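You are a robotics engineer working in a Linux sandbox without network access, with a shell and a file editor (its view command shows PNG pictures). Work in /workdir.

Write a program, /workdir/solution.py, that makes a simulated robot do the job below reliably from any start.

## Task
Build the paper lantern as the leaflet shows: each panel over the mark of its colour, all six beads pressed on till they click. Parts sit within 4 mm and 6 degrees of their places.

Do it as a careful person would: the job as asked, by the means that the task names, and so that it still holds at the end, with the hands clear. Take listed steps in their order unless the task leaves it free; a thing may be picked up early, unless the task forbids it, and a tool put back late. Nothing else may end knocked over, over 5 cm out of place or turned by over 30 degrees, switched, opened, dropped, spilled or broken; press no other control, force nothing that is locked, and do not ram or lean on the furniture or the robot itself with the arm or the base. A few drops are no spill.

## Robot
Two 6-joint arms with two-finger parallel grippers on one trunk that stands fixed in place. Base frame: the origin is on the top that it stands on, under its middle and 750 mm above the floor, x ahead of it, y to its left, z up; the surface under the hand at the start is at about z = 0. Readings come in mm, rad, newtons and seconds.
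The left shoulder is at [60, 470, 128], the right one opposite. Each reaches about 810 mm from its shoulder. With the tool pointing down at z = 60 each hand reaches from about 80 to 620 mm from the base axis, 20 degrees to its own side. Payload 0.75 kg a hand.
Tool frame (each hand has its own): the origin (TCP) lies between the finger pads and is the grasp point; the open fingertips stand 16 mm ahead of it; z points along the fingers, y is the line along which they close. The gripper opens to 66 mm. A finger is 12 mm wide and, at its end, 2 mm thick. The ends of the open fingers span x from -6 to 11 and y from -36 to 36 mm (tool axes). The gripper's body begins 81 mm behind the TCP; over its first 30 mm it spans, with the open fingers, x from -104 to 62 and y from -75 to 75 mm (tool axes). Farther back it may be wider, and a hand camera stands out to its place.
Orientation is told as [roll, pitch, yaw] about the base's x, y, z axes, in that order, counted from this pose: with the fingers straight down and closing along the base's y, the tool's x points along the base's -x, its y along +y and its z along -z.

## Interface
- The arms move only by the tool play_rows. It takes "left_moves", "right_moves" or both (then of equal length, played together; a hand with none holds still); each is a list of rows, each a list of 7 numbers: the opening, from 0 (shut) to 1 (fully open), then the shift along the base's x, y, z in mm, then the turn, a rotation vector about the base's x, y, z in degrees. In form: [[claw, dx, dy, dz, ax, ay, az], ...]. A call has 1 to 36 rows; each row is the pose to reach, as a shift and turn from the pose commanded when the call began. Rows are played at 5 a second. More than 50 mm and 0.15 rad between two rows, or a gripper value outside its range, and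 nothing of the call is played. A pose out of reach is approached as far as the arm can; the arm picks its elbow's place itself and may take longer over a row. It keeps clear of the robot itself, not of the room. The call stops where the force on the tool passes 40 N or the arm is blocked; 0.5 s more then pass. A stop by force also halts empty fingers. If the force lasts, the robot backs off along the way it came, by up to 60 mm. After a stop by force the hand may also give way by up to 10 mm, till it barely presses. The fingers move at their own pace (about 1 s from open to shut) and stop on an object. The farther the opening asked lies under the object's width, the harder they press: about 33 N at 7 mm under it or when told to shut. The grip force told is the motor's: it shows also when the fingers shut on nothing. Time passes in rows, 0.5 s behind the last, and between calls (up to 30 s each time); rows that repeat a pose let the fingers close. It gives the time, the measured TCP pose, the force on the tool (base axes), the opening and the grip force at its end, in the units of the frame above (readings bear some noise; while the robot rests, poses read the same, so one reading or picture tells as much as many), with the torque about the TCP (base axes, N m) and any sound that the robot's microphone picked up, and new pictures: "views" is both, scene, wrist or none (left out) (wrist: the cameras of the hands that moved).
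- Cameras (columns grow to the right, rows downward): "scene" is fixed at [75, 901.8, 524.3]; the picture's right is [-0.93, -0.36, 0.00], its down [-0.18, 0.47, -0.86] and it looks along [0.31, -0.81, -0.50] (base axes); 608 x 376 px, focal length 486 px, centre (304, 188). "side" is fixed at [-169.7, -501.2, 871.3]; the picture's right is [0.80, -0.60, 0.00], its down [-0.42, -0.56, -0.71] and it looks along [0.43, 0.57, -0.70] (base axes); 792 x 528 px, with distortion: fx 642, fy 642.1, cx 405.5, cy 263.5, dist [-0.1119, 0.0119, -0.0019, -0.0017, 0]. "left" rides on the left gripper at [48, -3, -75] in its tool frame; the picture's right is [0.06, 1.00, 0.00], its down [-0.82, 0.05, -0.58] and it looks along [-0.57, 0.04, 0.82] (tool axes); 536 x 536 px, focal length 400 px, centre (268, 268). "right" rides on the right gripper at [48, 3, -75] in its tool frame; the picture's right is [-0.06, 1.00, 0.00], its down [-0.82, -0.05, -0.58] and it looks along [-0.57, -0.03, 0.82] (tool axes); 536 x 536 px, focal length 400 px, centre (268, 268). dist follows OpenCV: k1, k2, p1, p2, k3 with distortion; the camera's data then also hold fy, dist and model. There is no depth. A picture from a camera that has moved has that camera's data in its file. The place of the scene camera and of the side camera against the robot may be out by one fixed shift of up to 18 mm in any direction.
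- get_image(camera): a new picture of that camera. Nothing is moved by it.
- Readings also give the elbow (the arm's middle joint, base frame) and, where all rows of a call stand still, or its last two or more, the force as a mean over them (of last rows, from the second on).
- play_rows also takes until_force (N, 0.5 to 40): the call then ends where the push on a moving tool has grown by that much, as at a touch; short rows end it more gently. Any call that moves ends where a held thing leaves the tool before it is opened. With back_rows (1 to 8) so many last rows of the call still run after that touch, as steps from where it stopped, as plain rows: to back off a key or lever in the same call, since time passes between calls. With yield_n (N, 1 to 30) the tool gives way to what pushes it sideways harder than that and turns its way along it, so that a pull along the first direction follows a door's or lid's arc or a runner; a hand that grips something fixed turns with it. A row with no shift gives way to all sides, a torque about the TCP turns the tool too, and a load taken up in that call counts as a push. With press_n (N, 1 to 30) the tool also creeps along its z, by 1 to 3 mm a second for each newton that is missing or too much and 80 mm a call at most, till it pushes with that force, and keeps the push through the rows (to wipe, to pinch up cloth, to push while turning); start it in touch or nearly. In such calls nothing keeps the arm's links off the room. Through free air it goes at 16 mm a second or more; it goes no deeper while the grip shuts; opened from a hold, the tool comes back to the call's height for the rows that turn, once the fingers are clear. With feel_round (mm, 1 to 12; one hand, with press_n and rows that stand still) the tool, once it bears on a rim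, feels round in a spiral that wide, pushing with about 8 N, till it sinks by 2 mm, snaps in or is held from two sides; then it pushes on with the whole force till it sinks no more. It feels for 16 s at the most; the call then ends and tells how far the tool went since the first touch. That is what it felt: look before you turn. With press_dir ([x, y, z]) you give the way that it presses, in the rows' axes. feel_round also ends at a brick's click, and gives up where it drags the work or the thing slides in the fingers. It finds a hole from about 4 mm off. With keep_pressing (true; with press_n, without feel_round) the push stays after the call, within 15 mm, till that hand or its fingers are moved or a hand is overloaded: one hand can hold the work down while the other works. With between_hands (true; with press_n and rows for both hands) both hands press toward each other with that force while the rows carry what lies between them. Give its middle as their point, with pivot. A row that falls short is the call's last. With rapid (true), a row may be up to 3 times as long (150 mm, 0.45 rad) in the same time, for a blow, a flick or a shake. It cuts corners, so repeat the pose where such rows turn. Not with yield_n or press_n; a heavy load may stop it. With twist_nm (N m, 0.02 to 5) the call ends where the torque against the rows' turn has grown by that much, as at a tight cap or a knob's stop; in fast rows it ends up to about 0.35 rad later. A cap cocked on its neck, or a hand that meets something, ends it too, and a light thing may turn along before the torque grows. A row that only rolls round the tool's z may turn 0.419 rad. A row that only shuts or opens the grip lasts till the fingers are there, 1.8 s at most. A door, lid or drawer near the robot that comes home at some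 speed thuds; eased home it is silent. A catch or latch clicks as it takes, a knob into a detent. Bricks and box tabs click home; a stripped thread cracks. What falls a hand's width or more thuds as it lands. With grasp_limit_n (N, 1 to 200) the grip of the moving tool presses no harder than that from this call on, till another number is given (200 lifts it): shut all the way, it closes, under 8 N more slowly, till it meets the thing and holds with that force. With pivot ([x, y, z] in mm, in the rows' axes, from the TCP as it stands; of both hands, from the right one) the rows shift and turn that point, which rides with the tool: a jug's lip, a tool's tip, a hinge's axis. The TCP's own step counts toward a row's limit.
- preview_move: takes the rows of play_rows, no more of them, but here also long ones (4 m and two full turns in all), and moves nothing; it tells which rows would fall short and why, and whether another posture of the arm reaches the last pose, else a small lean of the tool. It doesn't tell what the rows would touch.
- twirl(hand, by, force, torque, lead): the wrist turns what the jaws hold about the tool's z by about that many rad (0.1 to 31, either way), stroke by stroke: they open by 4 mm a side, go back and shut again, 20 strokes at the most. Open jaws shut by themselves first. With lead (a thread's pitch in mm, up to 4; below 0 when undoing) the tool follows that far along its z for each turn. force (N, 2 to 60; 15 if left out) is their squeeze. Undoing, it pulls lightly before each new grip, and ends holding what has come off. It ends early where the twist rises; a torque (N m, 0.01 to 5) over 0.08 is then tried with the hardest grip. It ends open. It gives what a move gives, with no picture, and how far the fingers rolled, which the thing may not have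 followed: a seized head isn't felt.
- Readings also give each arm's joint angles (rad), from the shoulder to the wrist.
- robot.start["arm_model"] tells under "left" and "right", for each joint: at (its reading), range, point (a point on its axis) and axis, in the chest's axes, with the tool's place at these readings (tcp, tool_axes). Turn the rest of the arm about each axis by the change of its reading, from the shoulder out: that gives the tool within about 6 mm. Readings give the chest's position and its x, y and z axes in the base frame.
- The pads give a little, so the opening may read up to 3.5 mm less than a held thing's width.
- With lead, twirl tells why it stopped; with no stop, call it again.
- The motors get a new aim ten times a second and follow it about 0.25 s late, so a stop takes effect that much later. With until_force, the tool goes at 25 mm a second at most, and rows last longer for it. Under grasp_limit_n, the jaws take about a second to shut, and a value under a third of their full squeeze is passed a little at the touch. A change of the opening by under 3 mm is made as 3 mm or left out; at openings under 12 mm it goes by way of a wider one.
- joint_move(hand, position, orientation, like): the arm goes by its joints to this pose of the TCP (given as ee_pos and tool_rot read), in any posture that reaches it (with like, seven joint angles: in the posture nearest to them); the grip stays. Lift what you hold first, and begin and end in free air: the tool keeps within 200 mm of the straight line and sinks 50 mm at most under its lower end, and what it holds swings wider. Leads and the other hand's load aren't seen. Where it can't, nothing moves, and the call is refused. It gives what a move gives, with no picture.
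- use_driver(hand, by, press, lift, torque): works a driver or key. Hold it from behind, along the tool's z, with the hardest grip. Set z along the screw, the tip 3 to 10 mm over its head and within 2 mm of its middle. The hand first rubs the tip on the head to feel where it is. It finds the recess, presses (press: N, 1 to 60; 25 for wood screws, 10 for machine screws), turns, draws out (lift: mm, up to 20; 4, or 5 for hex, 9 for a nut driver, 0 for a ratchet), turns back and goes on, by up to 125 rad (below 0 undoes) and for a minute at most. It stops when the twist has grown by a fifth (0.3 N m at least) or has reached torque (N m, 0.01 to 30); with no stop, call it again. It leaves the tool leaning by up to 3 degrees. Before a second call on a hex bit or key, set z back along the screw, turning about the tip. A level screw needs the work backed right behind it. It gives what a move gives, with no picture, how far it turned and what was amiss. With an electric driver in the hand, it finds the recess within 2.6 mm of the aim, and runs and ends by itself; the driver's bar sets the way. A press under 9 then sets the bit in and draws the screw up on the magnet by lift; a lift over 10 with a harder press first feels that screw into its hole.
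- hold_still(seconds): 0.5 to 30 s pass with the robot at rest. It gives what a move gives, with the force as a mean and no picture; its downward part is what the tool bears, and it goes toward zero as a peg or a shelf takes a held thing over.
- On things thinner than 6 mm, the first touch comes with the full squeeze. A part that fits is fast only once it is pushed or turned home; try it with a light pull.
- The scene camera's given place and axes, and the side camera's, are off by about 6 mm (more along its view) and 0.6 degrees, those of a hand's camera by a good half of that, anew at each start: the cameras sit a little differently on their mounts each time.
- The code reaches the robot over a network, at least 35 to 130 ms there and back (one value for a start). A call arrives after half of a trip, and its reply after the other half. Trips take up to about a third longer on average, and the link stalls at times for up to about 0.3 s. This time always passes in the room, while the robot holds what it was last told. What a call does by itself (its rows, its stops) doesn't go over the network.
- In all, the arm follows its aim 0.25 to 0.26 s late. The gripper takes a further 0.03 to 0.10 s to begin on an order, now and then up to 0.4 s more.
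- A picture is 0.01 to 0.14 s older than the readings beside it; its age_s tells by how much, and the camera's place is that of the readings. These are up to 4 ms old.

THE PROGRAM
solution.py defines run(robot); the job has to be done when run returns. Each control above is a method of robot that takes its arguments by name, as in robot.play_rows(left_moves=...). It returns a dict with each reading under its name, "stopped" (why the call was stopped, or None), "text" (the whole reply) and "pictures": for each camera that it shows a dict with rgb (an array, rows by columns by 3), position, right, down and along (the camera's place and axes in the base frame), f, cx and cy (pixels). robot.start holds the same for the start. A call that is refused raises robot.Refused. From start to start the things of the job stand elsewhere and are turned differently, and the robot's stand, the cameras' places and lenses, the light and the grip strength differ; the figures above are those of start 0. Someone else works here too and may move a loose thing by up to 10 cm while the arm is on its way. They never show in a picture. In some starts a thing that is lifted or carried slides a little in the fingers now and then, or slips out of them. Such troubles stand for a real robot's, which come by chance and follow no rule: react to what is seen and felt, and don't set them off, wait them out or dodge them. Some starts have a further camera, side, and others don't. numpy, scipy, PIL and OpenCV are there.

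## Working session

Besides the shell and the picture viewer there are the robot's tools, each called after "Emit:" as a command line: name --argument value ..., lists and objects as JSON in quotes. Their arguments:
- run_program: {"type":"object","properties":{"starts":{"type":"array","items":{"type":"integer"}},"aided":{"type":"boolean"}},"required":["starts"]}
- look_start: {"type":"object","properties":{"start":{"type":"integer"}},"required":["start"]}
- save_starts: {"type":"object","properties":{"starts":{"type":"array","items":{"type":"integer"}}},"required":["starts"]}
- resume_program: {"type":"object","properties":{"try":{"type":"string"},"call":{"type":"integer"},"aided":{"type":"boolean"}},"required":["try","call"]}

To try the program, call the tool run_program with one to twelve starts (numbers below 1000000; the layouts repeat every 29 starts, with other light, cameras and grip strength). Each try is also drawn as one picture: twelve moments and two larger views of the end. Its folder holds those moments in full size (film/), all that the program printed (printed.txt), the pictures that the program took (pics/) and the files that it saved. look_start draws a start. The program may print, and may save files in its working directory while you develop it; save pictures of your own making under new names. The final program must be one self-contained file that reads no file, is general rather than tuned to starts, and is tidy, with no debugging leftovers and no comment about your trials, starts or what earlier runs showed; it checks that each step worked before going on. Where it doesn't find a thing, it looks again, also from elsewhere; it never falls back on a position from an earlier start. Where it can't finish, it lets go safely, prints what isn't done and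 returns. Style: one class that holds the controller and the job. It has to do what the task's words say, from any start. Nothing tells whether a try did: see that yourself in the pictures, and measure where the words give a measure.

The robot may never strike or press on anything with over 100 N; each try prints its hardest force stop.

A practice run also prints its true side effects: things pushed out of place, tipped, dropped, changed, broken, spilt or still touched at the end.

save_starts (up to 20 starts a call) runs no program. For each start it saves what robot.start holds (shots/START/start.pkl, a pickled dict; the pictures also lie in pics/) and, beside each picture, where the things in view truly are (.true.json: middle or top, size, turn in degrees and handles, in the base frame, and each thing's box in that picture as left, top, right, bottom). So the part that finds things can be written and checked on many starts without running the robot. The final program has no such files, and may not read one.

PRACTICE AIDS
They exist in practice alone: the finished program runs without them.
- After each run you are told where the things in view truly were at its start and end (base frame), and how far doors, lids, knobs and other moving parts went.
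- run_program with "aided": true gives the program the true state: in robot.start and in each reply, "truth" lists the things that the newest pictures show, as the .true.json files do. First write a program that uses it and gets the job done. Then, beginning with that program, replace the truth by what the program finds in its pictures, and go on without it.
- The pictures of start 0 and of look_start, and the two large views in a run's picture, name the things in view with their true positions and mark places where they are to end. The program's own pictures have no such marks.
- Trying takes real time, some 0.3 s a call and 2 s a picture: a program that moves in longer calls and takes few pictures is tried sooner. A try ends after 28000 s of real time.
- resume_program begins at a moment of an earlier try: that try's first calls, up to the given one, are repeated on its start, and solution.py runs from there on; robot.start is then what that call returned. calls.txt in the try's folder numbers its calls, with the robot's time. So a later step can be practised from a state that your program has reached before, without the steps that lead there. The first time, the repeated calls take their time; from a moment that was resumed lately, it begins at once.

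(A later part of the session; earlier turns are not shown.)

```bash
cd /workdir && cat src/e_hand.py
```

```text
    # ------------------------------------------------------------ choosing grasps

    def fitness(self, arm, frames, part):
        """How good these poses of the open hand are: their room, of which the body wants more than the
        fingertips, less a little for a twisted wrist. Also gives their postures, the last first."""
        room, path, spread = np.inf, [None], part.pinch.spread
        for frame in frames:
            q = self.posture(arm, frame, path[-1]) if frame[2, 2] < -0.2 else None
            if q is None:
                return -np.inf, None
            balls = self.balls(arm, q, spread, False)
            room = np.minimum(room, np.minimum(self.room(arm, balls, (part,)), self.leeway(balls)))
            if room.min() < 1:
                return -np.inf, None
            path.append(q)
        room -= np.r_[np.clip(-hand_balls(round(spread))[:, 2] / 10, 0, 8), np.full(8, 8)]
        return -3 * np.log(np.exp(-room / 3).sum() + 0.02) - abs(q[3]) - abs(q[5]), path[:0:-1]

    def ranked(self, arm, part, options, poses, least=-np.inf):
        """Yields the fitness and the option for those whose poses the hand can take, the best first.

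        Those that the robot only just allows come last."""
        rated = sorted(((*self.fitness(arm, poses(option), part), option) for option in options),
                       key=lambda item: -item[0])
        tight = []
        for score, path, option in rated:
            if score > least and self.allowed(arm, path, part.pinch.spread, 2):
                if self.allowed(arm, path, part.pinch.spread, 8):
                    yield score, option
                else:
                    tight.append((score + POOR, option))
        yield from tight

    def best_seat(self, arm, part, hold, seats):
        """The fitness and the pose of the best of these seats for a part that is held so."""
        above = KINDS[part.kind].above
        rises = np.linspace(0, above, int(above / 20) + 1)
        return next(self.ranked(arm, part, seats, lambda seat: [raised(seat @ inverse(hold), rise) for rise in rises]),
                    (-np.inf, None))

    def plan(self, arm, part, holds, seats):
        """The fitness and the pose, in the part's frame, of the best grasp that fits one of the seats.

        holds are pairs of a cost and the grasps that have it."""
        best_score, best = -np.inf, None
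        for cost, grasps in sorted(holds, key=lambda item: item[0]):
            if 8 - cost < best_score:
                break
            grasps = self.ranked(arm, part, grasps, lambda grasp: approach(part.frame @ grasp), best_score + cost)
            for score, grasp in itertools.islice(grasps, 3):
                if score - cost < best_score:
                    break
                if seats is not None:
                    score = min(score, self.best_seat(arm, part, inverse(grasp), seats)[0])
                if score - cost > best_score:
                    best_score, best = score - cost, grasp
        return best_score, best

    # ------------------------------------------------------------ taking and placing

    def take(self, arm, part, grasp, hover, lift):
        """Looks at the part once more, grips it and lifts it."""
        if grasp is None:
            raise RuntimeError(f"no room to take the {part.kind}")
        arm.claw = part.pinch.spread / OPENING
        over = backed(part.frame @ grasp, hover)
        path = self.route(arm, over)
        if path is None:
            self.go(arm, raised(over, 50))
        self.travel(arm, path or self.line(arm, over))
        views = [self.look(arm)]
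        fit = self.locate(part, views, (0.02, 0.02, 0.01, 6, 6, 0.5))
        if not self.is_shown(part, views, fit):
            self.decoys.append(part.frame[:3, 3])
            raise RuntimeError(f"the {part.kind} is not where it was")
        part.frame = part.origin = fit.frame
        self.close_on(arm, part, part.frame @ grasp)
        self.slide(arm, raised(self.tool(arm), lift), step=10.0)

    def close_on(self, arm, part, tool):
        """Brings the open fingers around a part and grips it."""
        self.settle(arm, backed(tool, 16), tool[:3, 2], within=1.1)
        self.slide(arm, tool, step=3.0, touching=True)
        arrived = not self.reply["stopped"] and apart(self.tool(arm), tool) < part.pinch.play
        if not arrived or abs(self.grip(arm, 0) + 1.5 - part.pinch.width) > min(4.5, part.pinch.width / 2):
            self.grip(arm, part.pinch.spread)
            self.slide(arm, backed(tool, 45))
            raise RuntimeError(f"the fingers missed the {part.kind}")
        miss = apply(inverse(tool), self.tool(arm)[:3, 3])
        arm.held, arm.pinch, arm.hold = part, part.pinch, shifted(inverse(tool) @ part.frame, -miss * (1, 0, 1))

    def check_hold(self, arm, views):
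        """Measures how the part sits in the fingers, between which it may have turned or slid down."""
        part, first, fits = arm.held, arm.held.frame, []
        for sunk, again in itertools.product((0, 7, 14, 21), (False, True)):
            part.frame = fits[-1].frame if again else raised(first, -sunk)
            fits.append(self.locate(part, views, (0.03, 0.06, 0.03, 4, 1, 4), backed(self.tool(arm), -12)))
            if fits[-1].share > 0.42:
                break
        part.frame = max(fits, key=lambda fit: fit.good * (1 - apart(fit.frame, first) / 100)).frame
        arm.hold = inverse(self.tool(arm)) @ part.frame

    def register(self, view, least):
        """How far the lantern lies in this view from where it is thought to be; None if too little of it fits."""
        landmark, slack = (self.seated("roof") or [self.base])[0], (1e-4, 1e-4, 0.01, 3, 3, 0.7)
        pixels = view["f"] / apart(view["cam"], landmark.frame)
        fit = self.fit(landmark, [view], None, (max(4 * pixels, 5), max(2 * pixels, 3), 3, 2), slack)
        if fit.share < 0.35:
            fit = max(fit, self.locate(landmark, [view], slack), key=lambda fit: fit.good)
        if fit.looked > 35 and fit.share < least:
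            return None
        return fit.frame @ inverse(landmark.frame) if fit.good > 20 else np.eye(4)

    def aligned(self, views):
        """Those views that show the lantern, with their cameras placed by it."""
        shifts = [self.register(view, 0.18) for view in views]
        return [{**view, "cam": inverse(shift) @ view["cam"]}
                for view, shift in zip(views, shifts) if shift is not None]

    def aim(self, arm, *looks):
        """Measures where the lantern and the held part are, with these looks of the other hand too."""
        target = raised(arm.held.frame, -70 if arm.held is self.roof else 0)[:3, 3]
        others, own = self.see(self.other(arm), target, *looks), self.look(arm)
        shift = self.register(own, 0.28)
        if shift is None:
            self.doubted = True
            raise RuntimeError("the lantern is not where it was")
        self.move_lantern(shift @ self.base.frame)
        self.check_hold(arm, [own] + self.aligned(others))

    def lower(self, arm, seat):
        """Lowers what is held to its seat; False if it catches."""
        tool, engage = seat @ inverse(arm.hold), KINDS[arm.held.kind].engage
        self.settle(arm, raised(tool, engage + 4), -UP, arm.hold[:3, 3], within=0.8)
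        for height in sorted({max(engage - 8, -1.5), -1.5}, reverse=True):
            moved = self.slide(arm, raised(tool, height), step=5.0, touching=True)
            if not moved or arm.held.frame[2, 3] - seat[2, 3] > max(height, 0) + 4:
                self.slide(arm, raised(tool, engage + 15))
                return False
        return True

    def put(self, arm, seats, *looks):
        """Sets what is held on the best of these seats on the base, and gives that seat.

        Where it catches, it is tried a little to each side."""
        part, kind = arm.held, KINDS[arm.held.kind]
        seat = self.best_seat(arm, part, arm.hold, self.on_base(seats))[1]
        if seat is None:
            raise RuntimeError(f"no room to place the {part.kind}")
        self.go(arm, raised(seat @ inverse(arm.hold), kind.above))
        if kind.above > kind.engage + 40:
            self.slide(arm, raised(seat @ inverse(arm.hold), kind.engage + 25))
        seat = inverse(self.base.frame) @ seat
        for attempt in range(6):
            self.aim(arm, *looks)
            if self.lower(arm, shifted(self.base.frame @ seat, 1.2 * (attempt > 0) * level(0.8 * np.pi * attempt))):
                return seat
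        self.slide(arm, raised(self.base.frame @ seat @ inverse(arm.hold), kind.above))
        raise RuntimeError(f"the {part.kind} does not go on")

    def push(self, arm, force, width=None):
        """Presses down with the fingertips with this force, sets the fingers to the width if given, and lets up."""
        tool, jacobian, _ = self.chain(arm, arm.q + arm.offsets)
        jacobian = lever(apply(tool, FINGERTIP), tool[:3, 3]) @ jacobian
        torque = jacobian[3:].T @ (0.04 * level(self.bearing(arm, tool[:3, 3])) - UP)
        rest = arm.q + arm.sag
        self.send(arm, [rest + torque * force * share / STIFFNESS + np.sign(torque.round()) * BAND * min(1, 3 * share)
                        for share in (0.2, 0.4, 0.6, 0.8, 1, 1, 1)])
        if width:
            self.grip(arm, width)
        self.send(arm, self.swing(arm, arm.command, rest, 10.0) + [rest])
        arm.lead = np.zeros(6)

    def release(self, arm, *ways):
        """Opens the fingers and draws them off what they held, by the first of these ways that has room."""
        tool, arm.held = self.tool(arm), None
        if arm.opening < arm.pinch.spread - 3:
            self.grip(arm, arm.pinch.spread)

        def room(way):
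            path = self.line(arm, shifted(tool, way))
            return min([10] + [self.clearances(arm, q)[0] for q in path[1:]]) if path else -np.inf

        self.slide(arm, shifted(tool, max(ways, key=room)))

    def leave(self, arm, seat):
        """Lets go of a part that is on its seat."""
        part = arm.held
        part.seat, part.frame = seat, self.base.frame @ seat
        if part.kind == "bead":
            self.let_bead_go(arm)
        self.release(arm, max(55, KINDS[part.kind].above) * UP)
        self.verify(arm, part)

    def let_bead_go(self, arm):
        """Opens the fingers while they press down, until the bead stays behind when they rise."""
        bead, arm.held = arm.held, None
        for _ in range(4):
            self.push(arm, 12, 24)
            self.grip(arm, 30)
            tool, search = self.tool(arm), ((16, 10, 6, 3, 2), (0.01, 0.01, 0.01, 4, 4, 0.3))
            frame = self.fit(bead, [self.look(arm)], None, *search).frame
            self.slide(arm, raised(tool, 12), step=5.0)
            view = self.look(arm)
            stayed, came = (self.fit(bead, [view], shift @ frame, *search).share
                            for shift in (np.eye(4), self.tool(arm) @ inverse(tool)))
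            if stayed > came:
                return
            self.slide(arm, tool, step=5.0, touching=True)
            self.grip(arm, 0)
        self.push(arm, 20, 40)

    def verify(self, arm, part):
        """Looks whether a part is on its seat, if need be from two more sides."""
        views = [self.look(arm)]
        for looks in ((), ((220, -45, 35), (220, 45, 35))):
            views += self.aligned(self.see(arm, apply(part.frame, SHAPES[part.kind][-1][:, 2].max() * UP), *looks))
            fit = self.locate(part, views, (0.02, 0.02, 0.02, 3, 3, 2))
            if fit.share > 0.3 and apart(fit.frame, part.frame) < 5:
                return
        self.lose(part)
        raise RuntimeError(f"the {part.kind} is not on its seat")

    # ------------------------------------------------------------ parts that lie awkwardly

    def spare_seats(self, part, lying):
        """Poses for a part at the clearest place on the board; lying, it can be stood up from there."""
        places = apply(self.board.frame, list(itertools.product(range(-125, 126, 25), range(-80, 81, 20), [BOARD_TOP])))
        room = np.min([distance(other.shape, other.frame, places + 12 * UP) for other in self.parts
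                       if other is not part and other is not self.board], 0)
        reach = np.linalg.norm(places[:, :2] - self.shoulder(self.left)[:2], axis=1)
        place, kind = places[np.argmax(np.minimum(room, 70) - np.abs(reach - 320) / 6)], KINDS[part.kind]
        if not lying:
            return [yawed(turn, place) for turn in ALL_ROUND]
        tipped = pose(rotation((0, np.pi / 2, 0)), (-kind.middle, 0, kind.width / 2))
        again = round_grasp(kind.middle, 50, -1 if part.kind == "post" else 4)
        seats = [seat for seat in (yawed(turn, place) @ tipped for turn in ALL_ROUND)
                 if self.room(self.left, placed_balls(SKINS[part.kind], seat), (part, self.board)).min() > 4]
        seats = self.ranked(self.left, part, seats, lambda seat: approach(seat @ again))
        return [seat @ yawed(roll) for _, seat in itertools.islice(seats, 6) for roll in ALL_ROUND]

    def set_down(self, arm, seats):
        """Puts what is held down in one of these poses and lets go; a little higher if the fingers want room."""
        part = arm.held
        for lift in (0, 2, 4, 7):
            seat = self.best_seat(arm, part, arm.hold, [raised(seat, lift) for seat in seats])[1]
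            if seat is not None:
                break
        else:
            raise RuntimeError(f"no room to set the {part.kind} down")
        self.go(arm, raised(seat @ inverse(arm.hold), 35))
        self.check_hold(arm, [self.look(arm)])
        tool = seat @ inverse(arm.hold)
        self.settle(arm, raised(tool, 10), -UP, within=2.5)
        self.slide(arm, raised(tool, -2), step=4.0, touching=True)
        part.frame = raised(seat, -lift)
        self.release(arm, *(45 * unit(share * UP - (1 - share) * tool[:3, 2]) for share in (0, 0.5, 0.75, 1)))

    def put_back(self, arm):
        """Sets what is held down where it was taken from or at a clear place on the board."""
        part, seats = arm.held, [arm.held.origin]
        if self.board and part is not self.roof:
            lean = pose(rotation((0, 1.0 * (part.kind in ("post", "panel")), 0)))
            seats += [seat @ lean for seat in self.spare_seats(part, False)]
        self.set_down(arm, seats)

    def rearrange(self, part):
        """Moves a part to a clear place: upright if it can stand and be stood up at once, else lying."""
        middle, depth = KINDS[part.kind].middle, 10 if part.kind == "candle" else 3.5
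        across = [(abs(lean) / 20, all_round(round_grasp(middle, lean, depth))) for lean in range(-130, 131, 10)]
        ways = [(across, True)] if part.kind == "post" else [(across, False), (across, True)]
        if part.kind == "bead":
            as_upright = inverse(part.frame) @ pose(None, apply(part.frame, middle * UP) - middle * UP)
            anyhow = [(abs(lean) / 20 + cost,
                       [as_upright @ grasp for grasp in all_round(round_grasp(middle, lean, depth, off), 5)])
                      for lean in range(-50, 51, 10) for off in (FINGERTIP[0], 0)
                      for cost, depth in ((1, 3), (3, 1.5), (7, -0.5), (14, -2.5))]
            ways += [(anyhow, lying) for lying in (False, True) if lying or tilt_of(part.frame) < 25]
        plans = []
        for holds, lying in ways:
            if all(plan[0] < POOR for plan in plans):
                seats = self.spare_seats(part, lying)
                plans.append((*self.plan(self.left, part, holds, seats), seats))
        _, grasp, seats = max(plans, key=lambda plan: plan[0])
        self.take(self.left, part, grasp, 45, 35)
        self.set_down(self.left, seats)

    def take_upright(self, part, holds, seats, hover):
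        """Takes a bead or the candle for one of the seats, after rearranging it if need be."""
        for _ in range(5):
            if not self.identify(part):
                raise RuntimeError(f"the {part.kind} is not where it was")
            score, grasp = self.plan(self.left, part, holds, seats) if tilt_of(part.frame) < 25 else (-np.inf, None)
            if score > POOR or (grasp is not None and self.failures % 2):
                return self.take(self.left, part, grasp, hover, 35)
            self.rearrange(part)
        raise RuntimeError(f"the {part.kind} does not stand up")

    def take_fallen_post(self, post, seats):
        """Takes a lying post slantwise and with the fingertips well down, after turning it round if need be."""
        for survey in (self.survey_board, self.survey_roof, self.survey_panels):
            survey()
        holds = [(16 - depth + (lean - height) / 20, all_round(round_grasp(height, lean, depth, 0)))
                 for lean in (30, 45, 60, 72) for depth in (10, 6, 3, 1, -1) for height in (130, 105)]
        for _ in range(2):
            grasp = self.plan(self.left, post, holds, seats)[1]
            if grasp is not None:
                return self.take(self.left, post, backed(grasp, -2), 60, 45)
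            self.rearrange(post)
        raise RuntimeError("no room to take the post")
```

```bash
cd /workdir && cat src/f_job.py src/z_tail.py; cat t82.py t89.py
```

```text
    # ------------------------------------------------------------ the steps

    def on_base(self, seats):
        return [self.base.frame @ seat for seat in seats]

    def vacant(self, kind, places):
        """Of these places on the base, the one without such a part that is farthest from the left shoulder."""
        taken = [part.seat[:2, 3] for part in self.seated(kind)]
        places = [place for place in places if all(np.linalg.norm(place[:2] - spot) > 25 for spot in taken)]
        return max(places, key=lambda place: np.linalg.norm(apply(self.base.frame, place) - self.shoulder(self.left)))

    def find(self, kind, survey, colour=None):
        """The loose part of a kind that is nearest to the base, or another after a failure; looks if none is known."""
        for look in (False, True):
            if look:
                survey()
            parts = [part for part in self.loose(kind) if part.colour == colour]
            if parts:
                parts.sort(key=lambda part: (part.faint,
                                             apart(part.frame, self.base.frame) * (1 + tilt_of(part.frame) / 45)))
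                return parts[self.failures // 2 % len(parts)]
        raise RuntimeError(f"no {kind} found")

    def set_post(self):
        arm = self.left
        hole = self.vacant("post", [POST_CIRCLE * level(k * np.pi / 3) + HOLE_FLOOR * UP for k in range(6)])
        seats = [yawed(turn, hole) for turn in ALL_ROUND]
        if not arm.held:
            post = self.find("post", self.survey_posts)
            if tilt_of(post.frame) > 15:
                self.take_fallen_post(post, self.on_base(seats))
            else:
                holds = [(lean / 2, all_round(round_grasp(136, lean, 16))) for lean in (0, 10, 20)]
                self.take(arm, post, self.plan(arm, post, holds, self.on_base(seats))[1], 60, 45)
        looks = [(300, 0, 55)] if tilt_of(arm.hold) < 155 else []
        self.leave(arm, self.put(arm, seats, *looks))
        if looks:
            self.park(self.right)

    def set_candle(self):
        arm = self.left
        seats = [yawed(turn, BASE_TOP * UP) for turn in np.radians(np.arange(0, 360, 5))]
        if not arm.held:
            holds = [(cost, all_round(round_grasp(46, lean, 16, 0))) for cost, lean in enumerate((22, 30, -15))]
            self.take_upright(self.find("candle", self.survey_board), holds, self.on_base(seats), 60)
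        self.leave(arm, self.put(arm, seats))

    def set_roof(self):
        seats = [yawed(k * np.pi / 3, (HOLE_FLOOR + POST_SHOULDER) * UP) for k in range(6)]
        if not self.left.held and not self.right.held:
            self.park(self.left)
            self.survey_roof()
            self.survey_panels()
            holds = [(lean / 4, all_round(round_grasp(37, lean, 16, 0))) for lean in range(0, 70, 10)]
            plans = [(*self.plan(arm, self.roof, holds, self.on_base(seats)), arm) for arm in self.arms]
            _, grasp, arm = max(plans, key=lambda plan: plan[0])
            self.take(arm, self.roof, grasp, 70, 40)
        arm = self.left if self.left.held else self.right
        self.leave(arm, self.put(arm, seats, (350, -20, 55), (350, 25, 55)))
        self.park(self.right)
        views = self.see(self.left, self.roof.frame[:3, 3], (230, -40, 25), (230, 40, 25))
        fit = self.fit(self.roof, views, None, (7, 4, 2), (0.05, 0.05, 0.02, 3, 3, 9))
        self.roof.seat, self.roof.frame = inverse(self.base.frame) @ fit.frame, fit.frame

    def set_bead(self):
        arm = self.left
        pin = self.vacant("bead", [apply(self.roof.seat, POST_CIRCLE * level(k * np.pi / 3) + ROOF_THICK * UP)
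                                   for k in range(6)])
        seats = [yawed(turn, pin) for turn in ALL_ROUND]
        if not arm.held:
            holds = [(abs(lean) / 4, all_round(round_grasp(5, lean, 0), 5)) for lean in (0, 10, 20, -10, -20)]
            self.take_upright(self.find("bead", self.survey_board), holds, self.on_base(seats), 45)
        wanted = self.clicks + 1
        seat, bead = self.put(arm, seats), arm.held
        self.press_home(arm, (14, 20, 26, 32), wanted)
        self.leave(arm, seat)
        if self.clicks < wanted:
            self.thumb(bead, (22, 32))
        if len(self.seated("bead")) == 6:
            self.press_beads()

    def press_home(self, arm, forces, wanted):
        """Presses harder and harder till so many beads have clicked."""
        for force in forces:
            if self.clicks < wanted:
                self.push(arm, force)

    def thumb(self, bead, forces):
        """Presses on top of a bead with the shut fingertips."""
        arm, wanted = self.left, self.clicks + 1
        holds = [(lean / 4, all_round(round_grasp(19, lean, 0))) for lean in (0, 10, 20)]
        touch = self.plan(arm, bead, holds, None)[1]
        if touch is None:
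            raise RuntimeError("no room to press the bead")
        arm.claw = KINDS["bead"].spread / OPENING
        self.go(arm, raised(bead.frame @ touch, 40))
        tool = self.locate(bead, [self.look(arm)], (0.01, 0.01, 0.01, 4, 4, 1)).frame @ touch
        self.grip(arm, 0)
        self.settle(arm, raised(tool, 6), -UP, 16 * UP)
        self.slide(arm, raised(tool, -1), step=3.0, touching=True)
        self.press_home(arm, forces, wanted)
        self.slide(arm, raised(tool, 40))
        self.grip(arm, KINDS["bead"].spread)

    def press_beads(self):
        """Presses on one bead after the other till all have clicked."""
        for forces, bead in itertools.product(((22, 32), (38, 46)), self.seated("bead")):
            if self.clicks < 6:
                self.thumb(bead, forces)
        if self.clicks < 6:
            raise RuntimeError("a bead does not click")

    def set_panel(self):
        colour = ("red", "yellow", "green")[len(self.seated("panel")) // 2]
        place = self.vacant("panel", [SLOT_APOTHEM * level(side_angle(side)) for side in range(6)
                                      if self.colours[side] == colour])
        if not self.left.held and not self.right.held:
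            self.park(self.left)
            self.take_panel(colour)
        if self.left.held and (self.left.pinch is not KINDS["panel"] or self.left.hold[2, 2] > -0.85
                               or self.failures % 3 == 2):
            self.hand_over(self.left, EDGE, [grasp for _, grasps in self.edge_holds() for grasp in grasps])
        if self.right.held:
            self.hand_over(self.right, KINDS["panel"], [self.tab_grasp(offset, 15, 0.0, 1) for offset in (12, 15, 4)])
        self.insert_panel(np.arctan2(place[1], place[0]))

    # ------------------------------------------------------------ panels

    @staticmethod
    def tab_grasp(offset, lean, roll, depth):
        """A hand on a panel's tab, this far along it and leaning out over the nearer end."""
        return backed(tool_pose((0, offset, 143), -np.sign(offset) * np.pi / 2, np.radians(lean), roll), 16 - depth)

    @staticmethod
    def edge_holds():
        """Costs and grasps on a long edge of a panel."""
        return [(16 + abs(lean - 90) / 10 + abs(height - 70) / 10,
                 [backed(tool_pose((0, -12, height), np.pi / 2, np.radians(lean), roll), 16) for roll in (np.pi, 0)])
                for height in (70, 45, 95) for lean in (90, 110, 70, 130, 50)]

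    @staticmethod
    def wide_holds(cost, heights, depths, leans):
        """Costs and grasps across a panel's width, with the fingertips so deep beyond its middle."""
        return [(cost - depth + abs(lean - 90) / 10,
                 [backed(tool_pose(height * UP, 0, np.radians(lean), roll), 16 - depth)
                  for height in heights for roll in (0, np.pi)]) for depth in depths for lean in leans]

    def take_panel(self, colour):
        """Takes a panel of this colour: by a corner of its tab or, if it has fallen, wherever there is room."""
        self.find("panel", self.survey_panels, colour)
        ways = ((KINDS["panel"], [(abs(lean - 50), [self.tab_grasp(-21, lean, np.pi, 11)]) for lean in (50, 58, 44)]),
                (EDGE, self.edge_holds()), (TAB_ENDS, self.wide_holds(24, [150], (8, 4, 0), range(45, 136, 15))),
                (SIDES, self.wide_holds(30, (115, 70, 25), (7, 3, 1), range(60, 121, 15))))
        panels, plans = [panel for panel in self.loose("panel") if panel.colour == colour], []
        for panel, turn, arm, (pinch, holds) in itertools.product(panels, (0, np.pi), self.arms, ways):
            if pinch is KINDS["panel"] or tilt_of(panel.frame) > 12:
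                frame, panel.frame, panel.pinch = panel.frame, panel.frame @ yawed(turn), pinch
                score, grasp = self.plan(arm, panel, holds, None)
                luck = self.random.normal(0, 4) * (self.failures > 1)
                plans.append((score - 15 * (arm is self.left) + luck, grasp, arm, panel, panel.frame, pinch))
                panel.frame = frame
        _, grasp, arm, panel, panel.frame, panel.pinch = max(plans, key=lambda plan: plan[0])
        self.take(arm, panel, grasp, 50, 45)

    def meeting_pose(self, giver, grasp):
        """The panel's pose at which both hands have most room, the other one with this grasp; or None."""
        taker, other, best, best_score = self.other(giver), inverse(giver.hold), None, 10.0
        across = unit(grasp[:3, 2] - other[:3, 2]) * np.sign(self.shoulder(giver)[1])
        up = -unit(grasp[:3, 2] + other[:3, 2])
        between = pose([np.cross(across, up), across, up]) @ pose(None, -(grasp[:3, 3] + other[:3, 3]) / 2)
        for x, y, z, turn, roll in itertools.product((150, 200, 250), (-110, -60, -10, 40), (300, 340),
                                                     (-0.4, -0.2, 0, 0.2, 0.4), (0.3, 0, -0.3)):
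            frame = yawed(turn, (x, y, z)) @ pose(rotation((roll, 0, 0))) @ between
            postures = [self.posture(giver, frame @ other, spare=2.0), self.posture(taker, frame @ grasp, spare=2.0)]
            if all(q is not None for q in postures):
                room = min(self.clearances(giver, postures[0]).min(),
                           self.room(taker, self.balls(taker, postures[1])).min(), 35)
                score = room + 10 * min(q[2] for q in postures) - 5 * sum(abs(q[3]) for q in postures)
                if score > best_score:
                    best, best_score = frame, score
        return best

    def hand_over(self, giver, pinch, grasps):
        """Passes the panel to the other hand, which takes it with the first of these grasps that has room."""
        taker, panel = self.other(giver), giver.held
        self.park(taker)

        def room(option):
            grasp, hold = option
            theirs = placed_balls(hand_balls(round(giver.pinch.spread)), inverse(hold))
            ours = np.vstack([placed_balls(hand_balls(round(pinch.spread)), backed(grasp, back))
                              for back in (0, 25, 55)])
            return min((cdist(ours[:, :3], theirs[:, :3]) - ours[:, 3:] - theirs[:, 3]).min(), 3)

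        options = [(grasp, giver.hold @ yawed(turn)) for grasp in grasps for turn in (0, np.pi)]
        for grasp, giver.hold in sorted((option for option in options if room(option) > -2), key=room, reverse=True):
            frame = self.meeting_pose(giver, grasp)
            if frame is not None:
                break
        else:
            raise RuntimeError("no room to pass the panel over")
        self.go(giver, frame @ inverse(giver.hold))
        taker.claw, panel.pinch, views = pinch.spread / OPENING, pinch, []
        for beside in ((0, 55 * (-1) ** self.failures, -105), (0, 0, -55)):
            self.go(taker, panel.frame @ grasp @ pose(None, beside))
            views.append(self.look(taker))
        fit = self.locate(panel, views, (0.03, 0.05, 0.03, 4, 4, 4), backed(self.tool(giver), -12))
        if fit.share < 0.3:
            raise RuntimeError(f"the {taker.name} camera does not see the panel")
        giver.hold, panel.frame = inverse(self.tool(giver)) @ fit.frame, fit.frame
        self.close_on(taker, panel, fit.frame @ grasp)
        self.release(giver, -60 * self.tool(giver)[:3, 2])
        self.grip(giver, OPENING)

    def way_in(self, angle, flip, lean):
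        """A panel's poses from over a slot to its seat, leaning out of its plane at first.

        One corner goes in first and is drawn against its end of the slot, which leaves room for the other."""
        slot = (self.roof.frame @ yawed(angle - np.round(yaw_of(self.roof.seat) * 3 / np.pi) * np.pi / 3)
                @ yawed(flip, (SLOT_APOTHEM, 0, ROOF_THICK)))
        return [slot @ pose(rotation((0, np.radians(lean) * max(1 - depth / 90, 0), 0)))
                @ pose(rotation((-np.radians(tip), 0, 0)), (0, along, -depth))
                for depth, along, tip in ((-44, -6, 12), (-24, -6, 12), (-14, -3, 12), (-2, 3, 12), (2.5, 4.5, 4),
                                          (9, 4, 3), (17, 1, 1), (40, 0, 0), (65, 0, 0), (90, 0, 0), (120, 0, 0),
                                          (137, 0, 0))]

    def glide(self, arm, frames, step):
        """Takes what is held through these poses, in touch with things; False if it stays behind."""
        path = [arm.q]
        for frame in frames:
            path += self.line(arm, frame @ inverse(arm.hold), path[-1], step) or path[-1:]
        return self.follow(arm, path[1:], touching=True) and arm.held.frame[2, 3] - frames[-1][2, 3] < 4.5

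    def insert_panel(self, angle):
        """Slides the panel down through the roof's slot at this angle into the base's."""
        arm, panel = self.left, self.left.held
        scores = {(flip, lean): self.fitness(arm, [frame @ inverse(arm.hold) for frame in way[:1] + way[6:-1]],
                                             panel)[0] - abs(lean) / 3
                  for flip in (0, np.pi) for lean in range(-16, 17, 4) for way in [self.way_in(angle, flip, lean)]}
        manner = max(scores, key=scores.get)
        self.go(arm, self.way_in(angle, *manner)[0] @ inverse(arm.hold))
        for _ in range(3):
            self.slide(arm, self.way_in(angle, *manner)[1] @ inverse(arm.hold))
            self.aim(arm, (300, 35, 62), (300, -20, 62))
            way = self.way_in(angle, *manner)
            self.settle(arm, way[2] @ inverse(arm.hold), unit((way[3] - way[2])[:3, 3]), arm.hold[:3, 3], within=0.8)
            if self.glide(arm, way[3:7], 2.5):
                break
        else:
            self.slide(arm, way[0] @ inverse(arm.hold))
            raise RuntimeError("the panel does not enter the roof")
        self.glide(arm, way[7:-1], 10.0)
        pivot = way[-1] @ pose(None, 137 * UP)
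        for across, along in itertools.product((0, 2.5, -2.5), (-1, 1.5, -3.5, 4, -6)):
            swing = pivot @ pose(rotation((along / 128, -across / 128, 0))) @ inverse(pivot)
            if self.glide(arm, [swing @ way[-2], swing @ way[-1]], 5.0):
                return self.leave(arm, inverse(self.base.frame) @ way[-1])
            self.glide(arm, [swing @ way[-2]], 5.0)
        self.glide(arm, way[-3::-1], 10.0)
        raise RuntimeError("the panel does not enter the base")

    # ------------------------------------------------------------ the job

    def missing(self):
        """The steps of the leaflet that are not done yet, in their order."""
        steps = (("post", 6, self.set_post), ("candle", 1, self.set_candle), ("roof", 1, self.set_roof),
                 ("bead", 6, self.set_bead), ("panel", 6, self.set_panel))
        return ([(kind, step) for kind, count, step in steps if len(self.seated(kind)) < count]
                + [("click", self.press_beads)] * (self.clicks < 6))

    def rise(self, arm):
        """Raises the hand straight up if that gives it room; False if not."""
        path = self.line(arm, raised(self.tool(arm), 60)) or self.line(arm, raised(self.tool(arm), 30)) or []
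        rooms = [self.clearances(arm, q)[0] for q in [arm.q] + path]
        least = min(rooms[0], 10)
        return bool(path) and rooms[-1] > least and min(rooms) > least - 5 and self.follow(arm, path)

    def recover(self, kind):
        """After a failed step: raises the hands, and doubts where the parts of that kind and the base are."""
        for arm in self.arms:
            self.send(arm, [arm.command])
            if self.clearances(arm, arm.q).min() < 50 and not self.rise(arm) and not arm.held:
                self.park(arm)
            if not arm.held and arm.claw < 1:
                self.grip(arm, OPENING)
        if self.left.held and kind in ("bead", "candle") and self.failures % 2 == 0:
            self.put_back(self.left)
        if not self.left.held and not self.right.held:
            self.forget([part for part in self.loose(kind) if part is not self.roof])
        if self.calibrated and (self.doubted or self.failures == 3):
            self.find_lantern()

    def finish(self):
        """Sets down what a hand still holds, clears the hands and tells what is not done."""
        for arm in self.arms:
            try:
                if arm.held:
                    self.put_back(arm)
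                self.park(arm)
            except self.troubles as trouble:
                self.report(trouble)
        undone = [f"the {kind}" + "s" * (kind not in ("candle", "roof")) for kind, _ in self.missing()]
        print("Not done: " + ", ".join(undone) if undone else "The lantern is built.")

    def build(self):
        while self.missing() and self.failures < 8:
            kind, step = self.missing()[0]
            try:
                if self.failures:
                    self.recover(kind)
                if not self.calibrated:
                    self.start_up()
                    self.survey_base()
                step()
                self.failures = 0
            except self.troubles as trouble:
                self.report(trouble)
        self.finish()

    def report(self, trouble):
        """Counts a failed step and tells of it."""
        self.failures += 1
        print(f"At {self.reply['time']:.0f} s: {trouble}")


def run(robot):
    LanternBuilder(robot).build()
"""dry run with an audit of the hand's room on every unrouted move"""
import sys; N=list(map(int,sys.argv[1:])); sys.argv=['x']
from t8 import *
class Audit(Dry):
    def audit(s,arm,path,what):
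        names=[]; f=sys._getframe(2)
        while f and len(names)<3: names.append(f.f_code.co_name); f=f.f_back
        worst=(99,None)
        for q in path:
            B=s.balls(arm,q,loaded=False); tip=apply(s.tool(arm,q),(0,0,10))
            body=np.linalg.norm(B[:,:3]-tip,axis=1)>40
            for p in s.parts:
                if p is arm.held or p is s.other(arm).held: continue
                d=distance(p.shape,p.frame,B[:,:3])-B[:,3]
                worst=min(worst,(round(d[body].min(),1),p.kind+('*' if p.seat is not None else '')),(round(d[~body].min()+4,1),'tip:'+p.kind+('*' if p.seat is not None else '')),key=lambda t:t[0]) if not (p.kind=='bead' and 'leave' in names) else worst
        if worst[0]<5 and not (worst[1]=='tip:board' and worst[0]>3): print('LOW',what,worst,arm.held and arm.held.kind,'<'.join(names))
    def slide(s,arm,target,step=12.,touching=False):
        p=s.line(arm,target)
        if p: s.audit(arm,p,'slide')
        return super().slide(arm,target,step,touching)
    def settle(s,arm,target,way,*a,**k):
        goal=s.posture(arm,target,arm.q,spare=0.); back=s.posture(arm,shifted(target,-12*way),arm.q,spare=0.)
        if goal is not None and back is not None:
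            back=back-goal; back=np.where(back<0,-1,1)*np.maximum(np.abs(back),2.5*BAND)
            s.audit(arm,s.swing(arm,arm.q,goal+back-2*np.sign(back)*BAND,12.)+[goal],'settle')
        return super().settle(arm,target,way,*a,**k)
    def glide(s,arm,frames,step):
        s.audit(arm,[q for q in (s.posture(arm,f@inverse(arm.hold),arm.q,spare=0.) for f in frames) if q is not None],'glide'); return super().glide(arm,frames,step)
for n in N:
    st=pickle.load(open(f'/workdir/shots/{n}/start.pkl','rb')); b=Audit(Record(start=st,Refused=KeyboardInterrupt)); b.things=things(n); b.n=n
    c=time.process_time(); print('== layout',n)
    try: b.build()
    except Exception: print(traceback.format_exc()[-600:])
    print('cpu %.0f'%(time.process_time()-c),flush=True)
from fake import *
b=fake('072_start223','dry'); a=b.left; T=b.tool(a); print(T[:3,3].round(),T[:3,2].round(2),T[:3,1].round(2),a.q,b.base.frame[:3,3], b.allowed(a,[a.q],27))
B=b.balls(a,a.q); print(sorted((round((distance(p.shape,p.frame,B[:,:3])-B[:,3]).min()),p.kind) for p in b.parts)[:5])
for name,F in [('up%d'%k,raised(T,k)) for k in (20,40,60,100,170)]+[('back%d'%k,backed(T,k)) for k in (20,40,60)]:
    q=b.posture(a,F,spare=.3); print(name,q is not None and (b.clearances(a,q).round(),b.allowed(a,[q],27),q.round(2)))
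V=b.viewpoint(a,np.array([233,352,17.]),150,b.bearing(a,np.array([233,352.])),np.radians(12)); q=b.posture(a,V); print(q,b.clearances(a,q),b.allowed(a,[q],27))
for e in (3,4): print(e,b.route(a,tool_pose((300,400,300),0.),0,e) is not None)
n=0
for further,share,flatter in itertools.product((1,1.25,1.6,.8),(1,.5,0),(0,15,-15,30,45,-40)):
    V=b.viewpoint(a,np.array([233,352,17.]),150*further,b.bearing(a,np.array([233,352.]))+np.radians(-60*share),np.radians(42+flatter)); q=b.posture(a,V); n+=q is not None and b.clearances(a,q).min()>16 and b.allowed(a,[q],27)
print(n)
```

```bash
cd /workdir && diff -u -r src_v13 src | head -220; cat src/d_find.py
```

```text
diff -u -r src_v13/a_head.py src/a_head.py
--- src_v13/a_head.py	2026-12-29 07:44:18.794846426 +0000
+++ src/a_head.py	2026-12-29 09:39:55.392117091 +0000
@@ -101,9 +101,9 @@
 
 
 def approach(tool):
-    """The poses by way of which the hand comes to this one, the last first."""
+    """The poses by way of which the hand comes to this one and lifts what it grips there, the last first."""
     frames = [backed(tool, back) for back in (0, 20, 50)]
-    return frames + [raised(frames[-1], 50)]
+    return [raised(tool, 35), *frames, raised(frames[-1], 50)]
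 
 
 def nudged(frame, step):
diff -u -r src_v13/b_vision.py src/b_vision.py
--- src_v13/b_vision.py	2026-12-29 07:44:18.794870677 +0000
+++ src/b_vision.py	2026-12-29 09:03:59.448012827 +0000
@@ -450,9 +450,9 @@
     votes = []
     for view in views:
         if unit(frame[:3, 3] - view["cam"][:3, 3]) @ frame[:3, 2] > 0.45:
-            places = np.vstack([UP, circle_edge((0, 0, 0), 6, 12, "any")[:, :3]])
-            red = sample(view["soft"], project(view, apply(frame, places))[None])[0, :, 0]
-            votes.append(np.clip((0.55 - red[0] / np.median(red[1:])) / 0.15, -1, 1))
+            rings = [[radius * level(turn) + z * UP for turn in ALL_ROUND] for radius, z in ((1.5, 1), (6, 0))]
+            hole, rim = sample(view["soft"], project(view, apply(frame, rings)))[..., 0]
+            votes.append(np.clip((0.53 - hole.min() / np.median(rim)) / 0.15, -1, 1))
     return np.mean(votes) if votes else 0.0
 
 
diff -u -r src_v13/c_control.py src/c_control.py
--- src_v13/c_control.py	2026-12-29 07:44:18.794904211 +0000
+++ src/c_control.py	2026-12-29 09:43:53.009185071 +0000
@@ -200,9 +200,10 @@
         return int(short[2]) <= len(run_up) if short else "fall short" not in reply["text"]
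 
     def vias(self, arm, frames, count):
-        """Postures above two poses, and so many more at random around them."""
+        """Postures above and beside two poses, and so many more at random around them."""
         steps = [(UP * lift - pull * level(self.bearing(arm, frame[:3, 3])), frame)
                  for frame in frames for lift, pull in itertools.product((40, 100, 170, 240), (0, 80, -60))]
+        steps += [(10 * UP + 50 * level(turn), frame) for frame in frames for turn in ALL_ROUND[::4]]
         for k in range(count):
             frame, turn = frames[k % 2], gap(frames[k % 2], frames[1 - k % 2]) * (1, 1, 1, 0, 0, 0)
             shift = self.random.uniform((-120, -120, 10), (120, 120, 280)) * self.random.uniform(0.2, 1)
diff -u -r src_v13/d_find.py src/d_find.py
--- src_v13/d_find.py	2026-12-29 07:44:18.794956991 +0000
+++ src/d_find.py	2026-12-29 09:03:59.453572753 +0000
@@ -115,23 +115,28 @@
             views += self.see(self.left, spot, (near, 0, -30))
         spot = meeting(views, part.kind, spot, kind.width / 2)
         axes = tipped_axes((1.5, 10), (2.2, 8), (2.8, 3)) if is_bead else tipped_axes((0.26, 4), (1.57, 12))
+
+        def sunk(fit):
+            return max(-apply(fit.frame, part.shape[0])[:, 2].min(), 0)
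+
+        fits = []
         for give in (9, 0.3):
             starts = [pointing(axis, spot - kind.middle * axis) for axis in axes]
             starts += [pointing(axis, spot * (1, 1, 0) + (4 + kind.middle) * UP - kind.middle * axis)
                        for axis in axes if axis[2] > 0.9]
-            fits = [self.fit(part, views, start, (12, 8, 5, 3, 2, 2), (0.3, 0.3, 0.3, 9, 9, give),
-                             about=pose(None, spot)) for start in starts]
-            fit = max(fits, key=lambda fit: fit.share + is_bead * 0.2 * hole_evidence(views, fit.frame))
-            sunk, spot = -apply(fit.frame, part.shape[0])[:, 2].min(), apply(fit.frame, kind.middle * UP)
-            if sunk < 1.5:
+            fits += [self.fit(part, views, start, (12, 8, 5, 3, 2, 2), (0.3, 0.3, 0.3, 9, 9, give),
+                              about=pose(None, spot)) for start in starts]
+            fit = max(fits, key=lambda fit: fit.share + is_bead * hole_evidence(views, fit.frame) / 5 - sunk(fit) / 30)
+            if sunk(fit) < 1.5:
                 break
-            spot = on_level(views[0], project(views[0], spot), spot[2] + sunk)
+            spot = apply(fit.frame, kind.middle * UP)
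+            spot = on_level(views[0], project(views[0], spot), spot[2] + sunk(fit))
         if is_bead and tilt_of(fit.frame) < 14:
             fit = self.fit(part, views, pose(None, fit.frame[:3, 3]), (4, 2, 2), (1e-4, 1e-4, 1e-4, 9, 9, 9))
         if not self.is_shown(part, views, fit):
             self.decoys.append(part.frame[:3, 3])
             return False
-        part.frame = pointing(fit.frame[:3, 2], fit.frame[:3, 3])
+        part.frame = raised(pointing(fit.frame[:3, 2], fit.frame[:3, 3]), max(sunk(fit) - 1.5, 0))
         return True
 
     def survey_roof(self):
diff -u -r src_v13/e_hand.py src/e_hand.py
--- src_v13/e_hand.py	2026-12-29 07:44:18.794933972 +0000
+++ src/e_hand.py	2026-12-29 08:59:41.319502660 +0000
@@ -172,12 +172,17 @@
         self.send(arm, self.swing(arm, arm.command, rest, 10.0) + [rest])
         arm.lead = np.zeros(6)
 
-    def release(self, arm, way):
-        """Opens the fingers and draws them off what they held."""
+    def release(self, arm, *ways):
+        """Opens the fingers and draws them off what they held, by the first of these ways that has room."""
         tool, arm.held = self.tool(arm), None
         if arm.opening < arm.pinch.spread - 3:
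             self.grip(arm, arm.pinch.spread)
-        self.slide(arm, shifted(tool, way), step=12.0)
+
+        def room(way):
+            path = self.line(arm, shifted(tool, way))
+            return min([10] + [self.clearances(arm, q)[0] for q in path[1:]]) if path else -np.inf
+
+        self.slide(arm, shifted(tool, max(ways, key=room)))
 
     def leave(self, arm, seat):
         """Lets go of a part that is on its seat."""
@@ -250,7 +255,7 @@
         self.settle(arm, raised(tool, 10), -UP, within=2.5)
         self.slide(arm, raised(tool, -2), step=4.0, touching=True)
         part.frame = raised(seat, -lift)
-        self.release(arm, -45 * tool[:3, 2])
+        self.release(arm, *(45 * unit(share * UP - (1 - share) * tool[:3, 2]) for share in (0, 0.5, 0.75, 1)))
 
     def put_back(self, arm):
         """Sets what is held down where it was taken from or at a clear place on the board."""
diff -u -r src_v13/f_job.py src/f_job.py
--- src_v13/f_job.py	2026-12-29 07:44:18.794983246 +0000
+++ src/f_job.py	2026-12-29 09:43:53.018781367 +0000
@@ -269,14 +269,19 @@
         return ([(kind, step) for kind, count, step in steps if len(self.seated(kind)) < count]
                 + [("click", self.press_beads)] * (self.clicks < 6))
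 
+    def rise(self, arm):
+        """Raises the hand straight up if that gives it room; False if not."""
+        path = self.line(arm, raised(self.tool(arm), 60)) or self.line(arm, raised(self.tool(arm), 30)) or []
+        rooms = [self.clearances(arm, q)[0] for q in [arm.q] + path]
+        least = min(rooms[0], 10)
+        return bool(path) and rooms[-1] > least and min(rooms) > least - 5 and self.follow(arm, path)
+
     def recover(self, kind):
         """After a failed step: raises the hands, and doubts where the parts of that kind and the base are."""
         for arm in self.arms:
             self.send(arm, [arm.command])
-            room = self.clearances(arm, arm.q)
-            path = self.line(arm, raised(self.tool(arm), 60)) or self.line(arm, raised(self.tool(arm), 30))
-            if room.min() < 50 and path and self.clearances(arm, path[-1])[0] > min(room[0], 10):
-                self.follow(arm, path)
+            if self.clearances(arm, arm.q).min() < 50 and not self.rise(arm) and not arm.held:
+                self.park(arm)
             if not arm.held and arm.claw < 1:
                 self.grip(arm, OPENING)
         if self.left.held and kind in ("bead", "candle") and self.failures % 2 == 0:

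    # ------------------------------------------------------------ finding the parts

    def park(self, arm):
        side = np.sign(self.shoulder(arm)[1])
        self.go(arm, tool_pose((300, 400 * side, 360 if arm.held else 300), 0.0))
        if not arm.held and arm.claw < 1:
            self.grip(arm, OPENING)

    def beside_base(self, x, y):
        """Where a search begins: at x, and y to the left of the base; elsewhere after failures."""
        return (x, self.base.frame[1, 3] + y, 0) + 70 * (self.failures > 1) * level(2.4 * self.failures)

    def start_up(self):
        """Raises the hands and learns where their cameras ride."""
        for arm in self.arms:
            self.send(arm, [arm.command] * 2)
            self.look(arm)
        self.park(self.right)
        self.park(self.left)

    def survey_base(self):
        """Finds the base, and calibrates both arms on it."""
        for middle in ((260, 160, 20), (300, 60, 20), (300, 280, 20), (380, 160, 20)):
            if any(self.sight_base(view) for view in self.see(self.left, middle, (400, 0, 15))):
                break
        else:
            raise RuntimeError("base not found")
        self.floors["middle"] = 30.0
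        looks = ((self.left, ((260, 0, 5), (250, 60, 25, 40), (250, 70, 20, -30), (300, 0, 45), (250, -60, 25, 30),
                              (260, -70, 15, -50), (210, 0, 10))),
                 (self.right, ((300, 0, 45), (330, -25, 45, 40), (330, 25, 45, -40))))
        for arm, arm_looks in looks:
            seen = sum(self.sight_base(view) for look in arm_looks
                       for view in self.see(arm, apply(self.base.frame, 20 * UP), look))
            self.park(arm)
            if seen <= len(arm_looks) / 2:
                raise RuntimeError(f"the {arm.name} camera does not see the base")
        self.calibrated = True

    def find_lantern(self):
        """Looks for the lantern again; a hand that holds something looks past its fingertips."""
        top = (self.seated("roof") or [self.base])[0]
        for arm in self.arms:
            self.park(arm)
        for arm in self.arms:
            views = (view for turn, slant in ((0, 15), (40, 35), (-40, 35))
                     for view in self.see(arm, top.frame[:3, 3], (360, turn, slant, 0, 0.45 if arm.held else 0.12)))
            seen = any(self.sight_base(view) if top is self.base else self.sight_roof(view, top.frame[:3, 3])
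                       for view in views)
            self.park(arm)
            if seen:
                break
        self.doubted = False

    def survey_posts(self):
        """Finds the posts that stand in their cups."""
        self.forget(self.loose("post"))
        wanted = 6 - len(self.seated("post"))
        middle = self.beside_base(430, 265) + BOARD_TOP * UP
        self.floors["left"] = 175.0
        views = self.see(self.left, middle + 72 * UP, (340, 0, 35), (330, 45, 35), (330, -45, 35))
        guesses = scan(views, functools.partial(outline, SHAPES["post"], spacing=8), pose(None, middle), (100, 160))
        for score, frame in guesses[:20]:
            fit = fit_pose(views, post_model, frame, (4, 2), (0.02, 0.02, 0.001, 9, 9, 3))
            posts = self.loose("post")
            if len(posts) < wanted and score + fit.share > 1.0 and all(apart(frame, post.frame) > 35 for post in posts):
                self.add_part("post", fit.frame)
                self.forget([cup for cup in self.loose("cup") if apart(cup.frame, fit.frame) < 30])
                self.add_part("cup", pose(None, (*fit.frame[:2, 3], BOARD_TOP)))
        if len(self.loose("post")) < wanted and self.fell.any():
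            self.search_fallen("post")
        if len(self.loose("post")) == wanted:
            self.floors["left"] = 85.0

    def survey_board(self):
        """Finds the board and the places near it that look like the candle and the beads."""
        self.forget(self.loose("candle") + self.loose("bead"))
        self.floors["left"] = 85.0
        middle = self.beside_base(320, 270)
        looks = ((-110, -110, 30, 12), (-120, 20, 0, -10), (-100, 150, -30, 12), (60, 150, 0, 12), (0, 0, 0, 12),
                 (60, -110, 0, 12))
        views = [view for x, y, turn, slant in looks
                 for view in self.see(self.left, middle + (x, y, 10), (330, turn, slant, 0, 0.2))]
        about = self.board.frame[:3, 3] if self.board else middle + (20, 0, 0)
        guesses = [scan(views, MODELS["board"][::3], yawed(turn, about), (60, 80), 3.0)[0]
                   for turn in (-0.07, -0.035, 0, 0.035, 0.07)]
        fit = self.fit(self.board, views, max(guesses, key=lambda guess: guess[0])[1], (8, 4, 2),
                       (1e-4, 1e-4, 0.1, 20, 20, 0.1), MODELS["board"])
        if fit.share < 0.3:
            raise RuntimeError("board not found")
        self.board = self.board or self.add_part("board", fit.frame)
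        self.board.frame = fit.frame
        for kind, wanted, radius, height in (("candle", 1, 19, 35), ("bead", 6, 9, 14)):
            found = spots(views, kind, middle + height * UP, (220, 260), radius, self.hidden)
            found = sorted(((score - self.doubt(spot), spot) for score, spot in found), key=lambda item: -item[0])
            for score, spot in found[:wanted - len(self.seated(kind))]:
                self.add_part(kind, pose(None, spot - KINDS[kind].middle * UP)).faint = score < 0.3
        self.floors["left"] = 30.0

    def doubt(self, spot):
        """How much a find here is to be doubted: on a cup or an earlier false find, at the lantern or the leaflet."""
        decoys = np.array(self.decoys + [cup.frame[:3, 3] for cup in self.loose("cup")])
        at_lantern = np.linalg.norm(spot[:2] - self.base.frame[:2, 3]) < 130
        return 0.3 * ((cdist([spot[:2]], decoys[:, :2]) < 18).sum() + at_lantern + (spot[0] > 520))

    def identify(self, part):
        """Looks closely at a candle or a bead for how it stands or lies; False if none is there."""
        is_bead, kind = part.kind == "bead", KINDS[part.kind]
        spot, near = apply(part.frame, kind.middle * UP), 150 if is_bead else 200
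        views = self.see(self.left, spot, (near, 0, 12), (near, -60, 42), (near, 60, 42))
        if not views:
            return False
        if np.ptp([view["cam"][:3, 3] for view in views], axis=0).max() < near / 2:
            views += self.see(self.left, spot, (near, 0, -30))
        spot = meeting(views, part.kind, spot, kind.width / 2)
        axes = tipped_axes((1.5, 10), (2.2, 8), (2.8, 3)) if is_bead else tipped_axes((0.26, 4), (1.57, 12))

        def sunk(fit):
            return max(-apply(fit.frame, part.shape[0])[:, 2].min(), 0)

        fits = []
        for give in (9, 0.3):
            starts = [pointing(axis, spot - kind.middle * axis) for axis in axes]
            starts += [pointing(axis, spot * (1, 1, 0) + (4 + kind.middle) * UP - kind.middle * axis)
                       for axis in axes if axis[2] > 0.9]
            fits += [self.fit(part, views, start, (12, 8, 5, 3, 2, 2), (0.3, 0.3, 0.3, 9, 9, give),
                              about=pose(None, spot)) for start in starts]
            fit = max(fits, key=lambda fit: fit.share + is_bead * hole_evidence(views, fit.frame) / 5 - sunk(fit) / 30)
            if sunk(fit) < 1.5:
                break
            spot = apply(fit.frame, kind.middle * UP)
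            spot = on_level(views[0], project(views[0], spot), spot[2] + sunk(fit))
        if is_bead and tilt_of(fit.frame) < 14:
            fit = self.fit(part, views, pose(None, fit.frame[:3, 3]), (4, 2, 2), (1e-4, 1e-4, 1e-4, 9, 9, 9))
        if not self.is_shown(part, views, fit):
            self.decoys.append(part.frame[:3, 3])
            return False
        part.frame = raised(pointing(fit.frame[:3, 2], fit.frame[:3, 3]), max(sunk(fit) - 1.5, 0))
        return True

    def survey_roof(self):
        """Finds the roof with the right hand's camera."""
        arm, seen = self.right, 0
        known = self.roof and self.failures < 2
        middle = self.roof.frame[:3, 3] if known else self.beside_base(225, -310) + BOARD_TOP * UP
        for look in ((380, 0, 12), (270, 0, 5), (270, 60, 20, 40), (270, -50, 25, -30), (270, -60, 15, 40),
                     (280, 10, 40)):
            if any(self.sight_roof(view, middle) for view in self.see(arm, middle + ROOF_THICK * UP, look)):
                middle, seen = self.roof.frame[:3, 3], seen + 1
        if seen < 3:
            raise RuntimeError("roof not found")

    def survey_panels(self):
        """Finds the panels that stand in their racks; if some are missing, it looks from further places."""
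        self.forget(self.loose("panel"))
        self.floors["right"] = 175.0
        self.park(self.right)
        for shift in ((0, 0, 0), (-40, 60, 0), (-40, -60, 0)):
            middle = self.beside_base(428, -290) + shift + BOARD_TOP * UP
            views = self.see(self.right, middle + 140 * UP, (250, 0, 25), (250, -45, 30), (250, 40, 30), (200, 0, 10))
            for frame, colour in find_panels(views, middle, (100, 140)):
                known = self.loose("panel") + self.seated("panel")
                if sum(panel.colour == colour for panel in known) < 2 and all(apart(frame, panel.frame) > 35
                                                                              for panel in known):
                    panel = self.add_part("panel", frame, colour)
                    panel.frame = self.fit(panel, views, None, (4, 2), (0.03, 0.03, 0.1, 4, 4, 1)).frame
                    self.forget([rack for rack in self.loose("rack") if apart(rack.frame, frame) < 30])
                    self.add_part("rack", frame)
            if len(self.loose("panel") + self.seated("panel")) == 6:
                break
        self.park(self.right)
        self.floors["right"] = 30.0
        for colour in dict.fromkeys(self.colours):
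            known = sum(panel.colour == colour for panel in self.loose("panel") + self.seated("panel"))
            if known < 2 and self.search_fallen("panel", colour) and known < 1:
                self.search_fallen("panel", colour)

    def search_fallen(self, kind, colour=None):
        """Searches the table for a post or a panel that does not stand, first where something last fell."""
        part = self.new_part(kind, np.eye(4), colour)
        places = sorted(map(np.array, itertools.product((170, 400), (-200, 0, 250, 500), [30])),
                        key=lambda place: np.linalg.norm(place - self.fell))
        for place in places:
            arm = self.left if place[1] > 0 else self.right
            views = [with_evidence(view, part, self.parts)
                     for view in self.see(arm, place, (420, 0, 15), (420, 40, 30))]
            frame, share = fallen_pose(views, part, place, (170, 170, 25), self.random)
            found = share > 0.25 and self.identify_fallen(arm, part, frame[:3, 3])
            self.park(arm)
            if found:
                self.parts.append(part)
                return True
        return False

    def identify_fallen(self, arm, part, spot):
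        """Looks closely for how a post or a panel lies at the spot; False if none is there."""
        views = [with_evidence(view, part, self.parts)
                 for view in self.see(arm, spot, (320, 0, 10), (320, -50, 35), (320, 50, 35))]
        frame, share = fallen_pose(views, part, spot, (50, 50, 30), self.random)
        steps = [(turn, 0) for turn in (0, -0.15, 0.15)] + [(0, shift) for shift in (-8, 8)]
        starts = [frame @ pose(rotation((flip + turn, 0, 0))) @ pose(None, (shift - KINDS[part.kind].middle) * UP)
                  for turn, shift in steps for flip in (0, np.pi)]
        fit = max((self.fit(part, views, start, (12, 8, 5, 3, 2), (0.2, 0.2, 0.2, 9, 9, 9)) for start in starts),
                  key=lambda fit: fit.share * min(fit.good / 150, 1) + 0.15 * ends_shown(views, part, fit.frame))
        part.frame = raised(fit.frame, max(0, -apply(fit.frame, np.vstack(part.shape))[:, 2].min()))
        if part.kind == "post":
            part.frame = pointing(part.frame[:3, 2], part.frame[:3, 3])
        return share > 0.25 and fit.share > 0.38 and fit.good > 70
```

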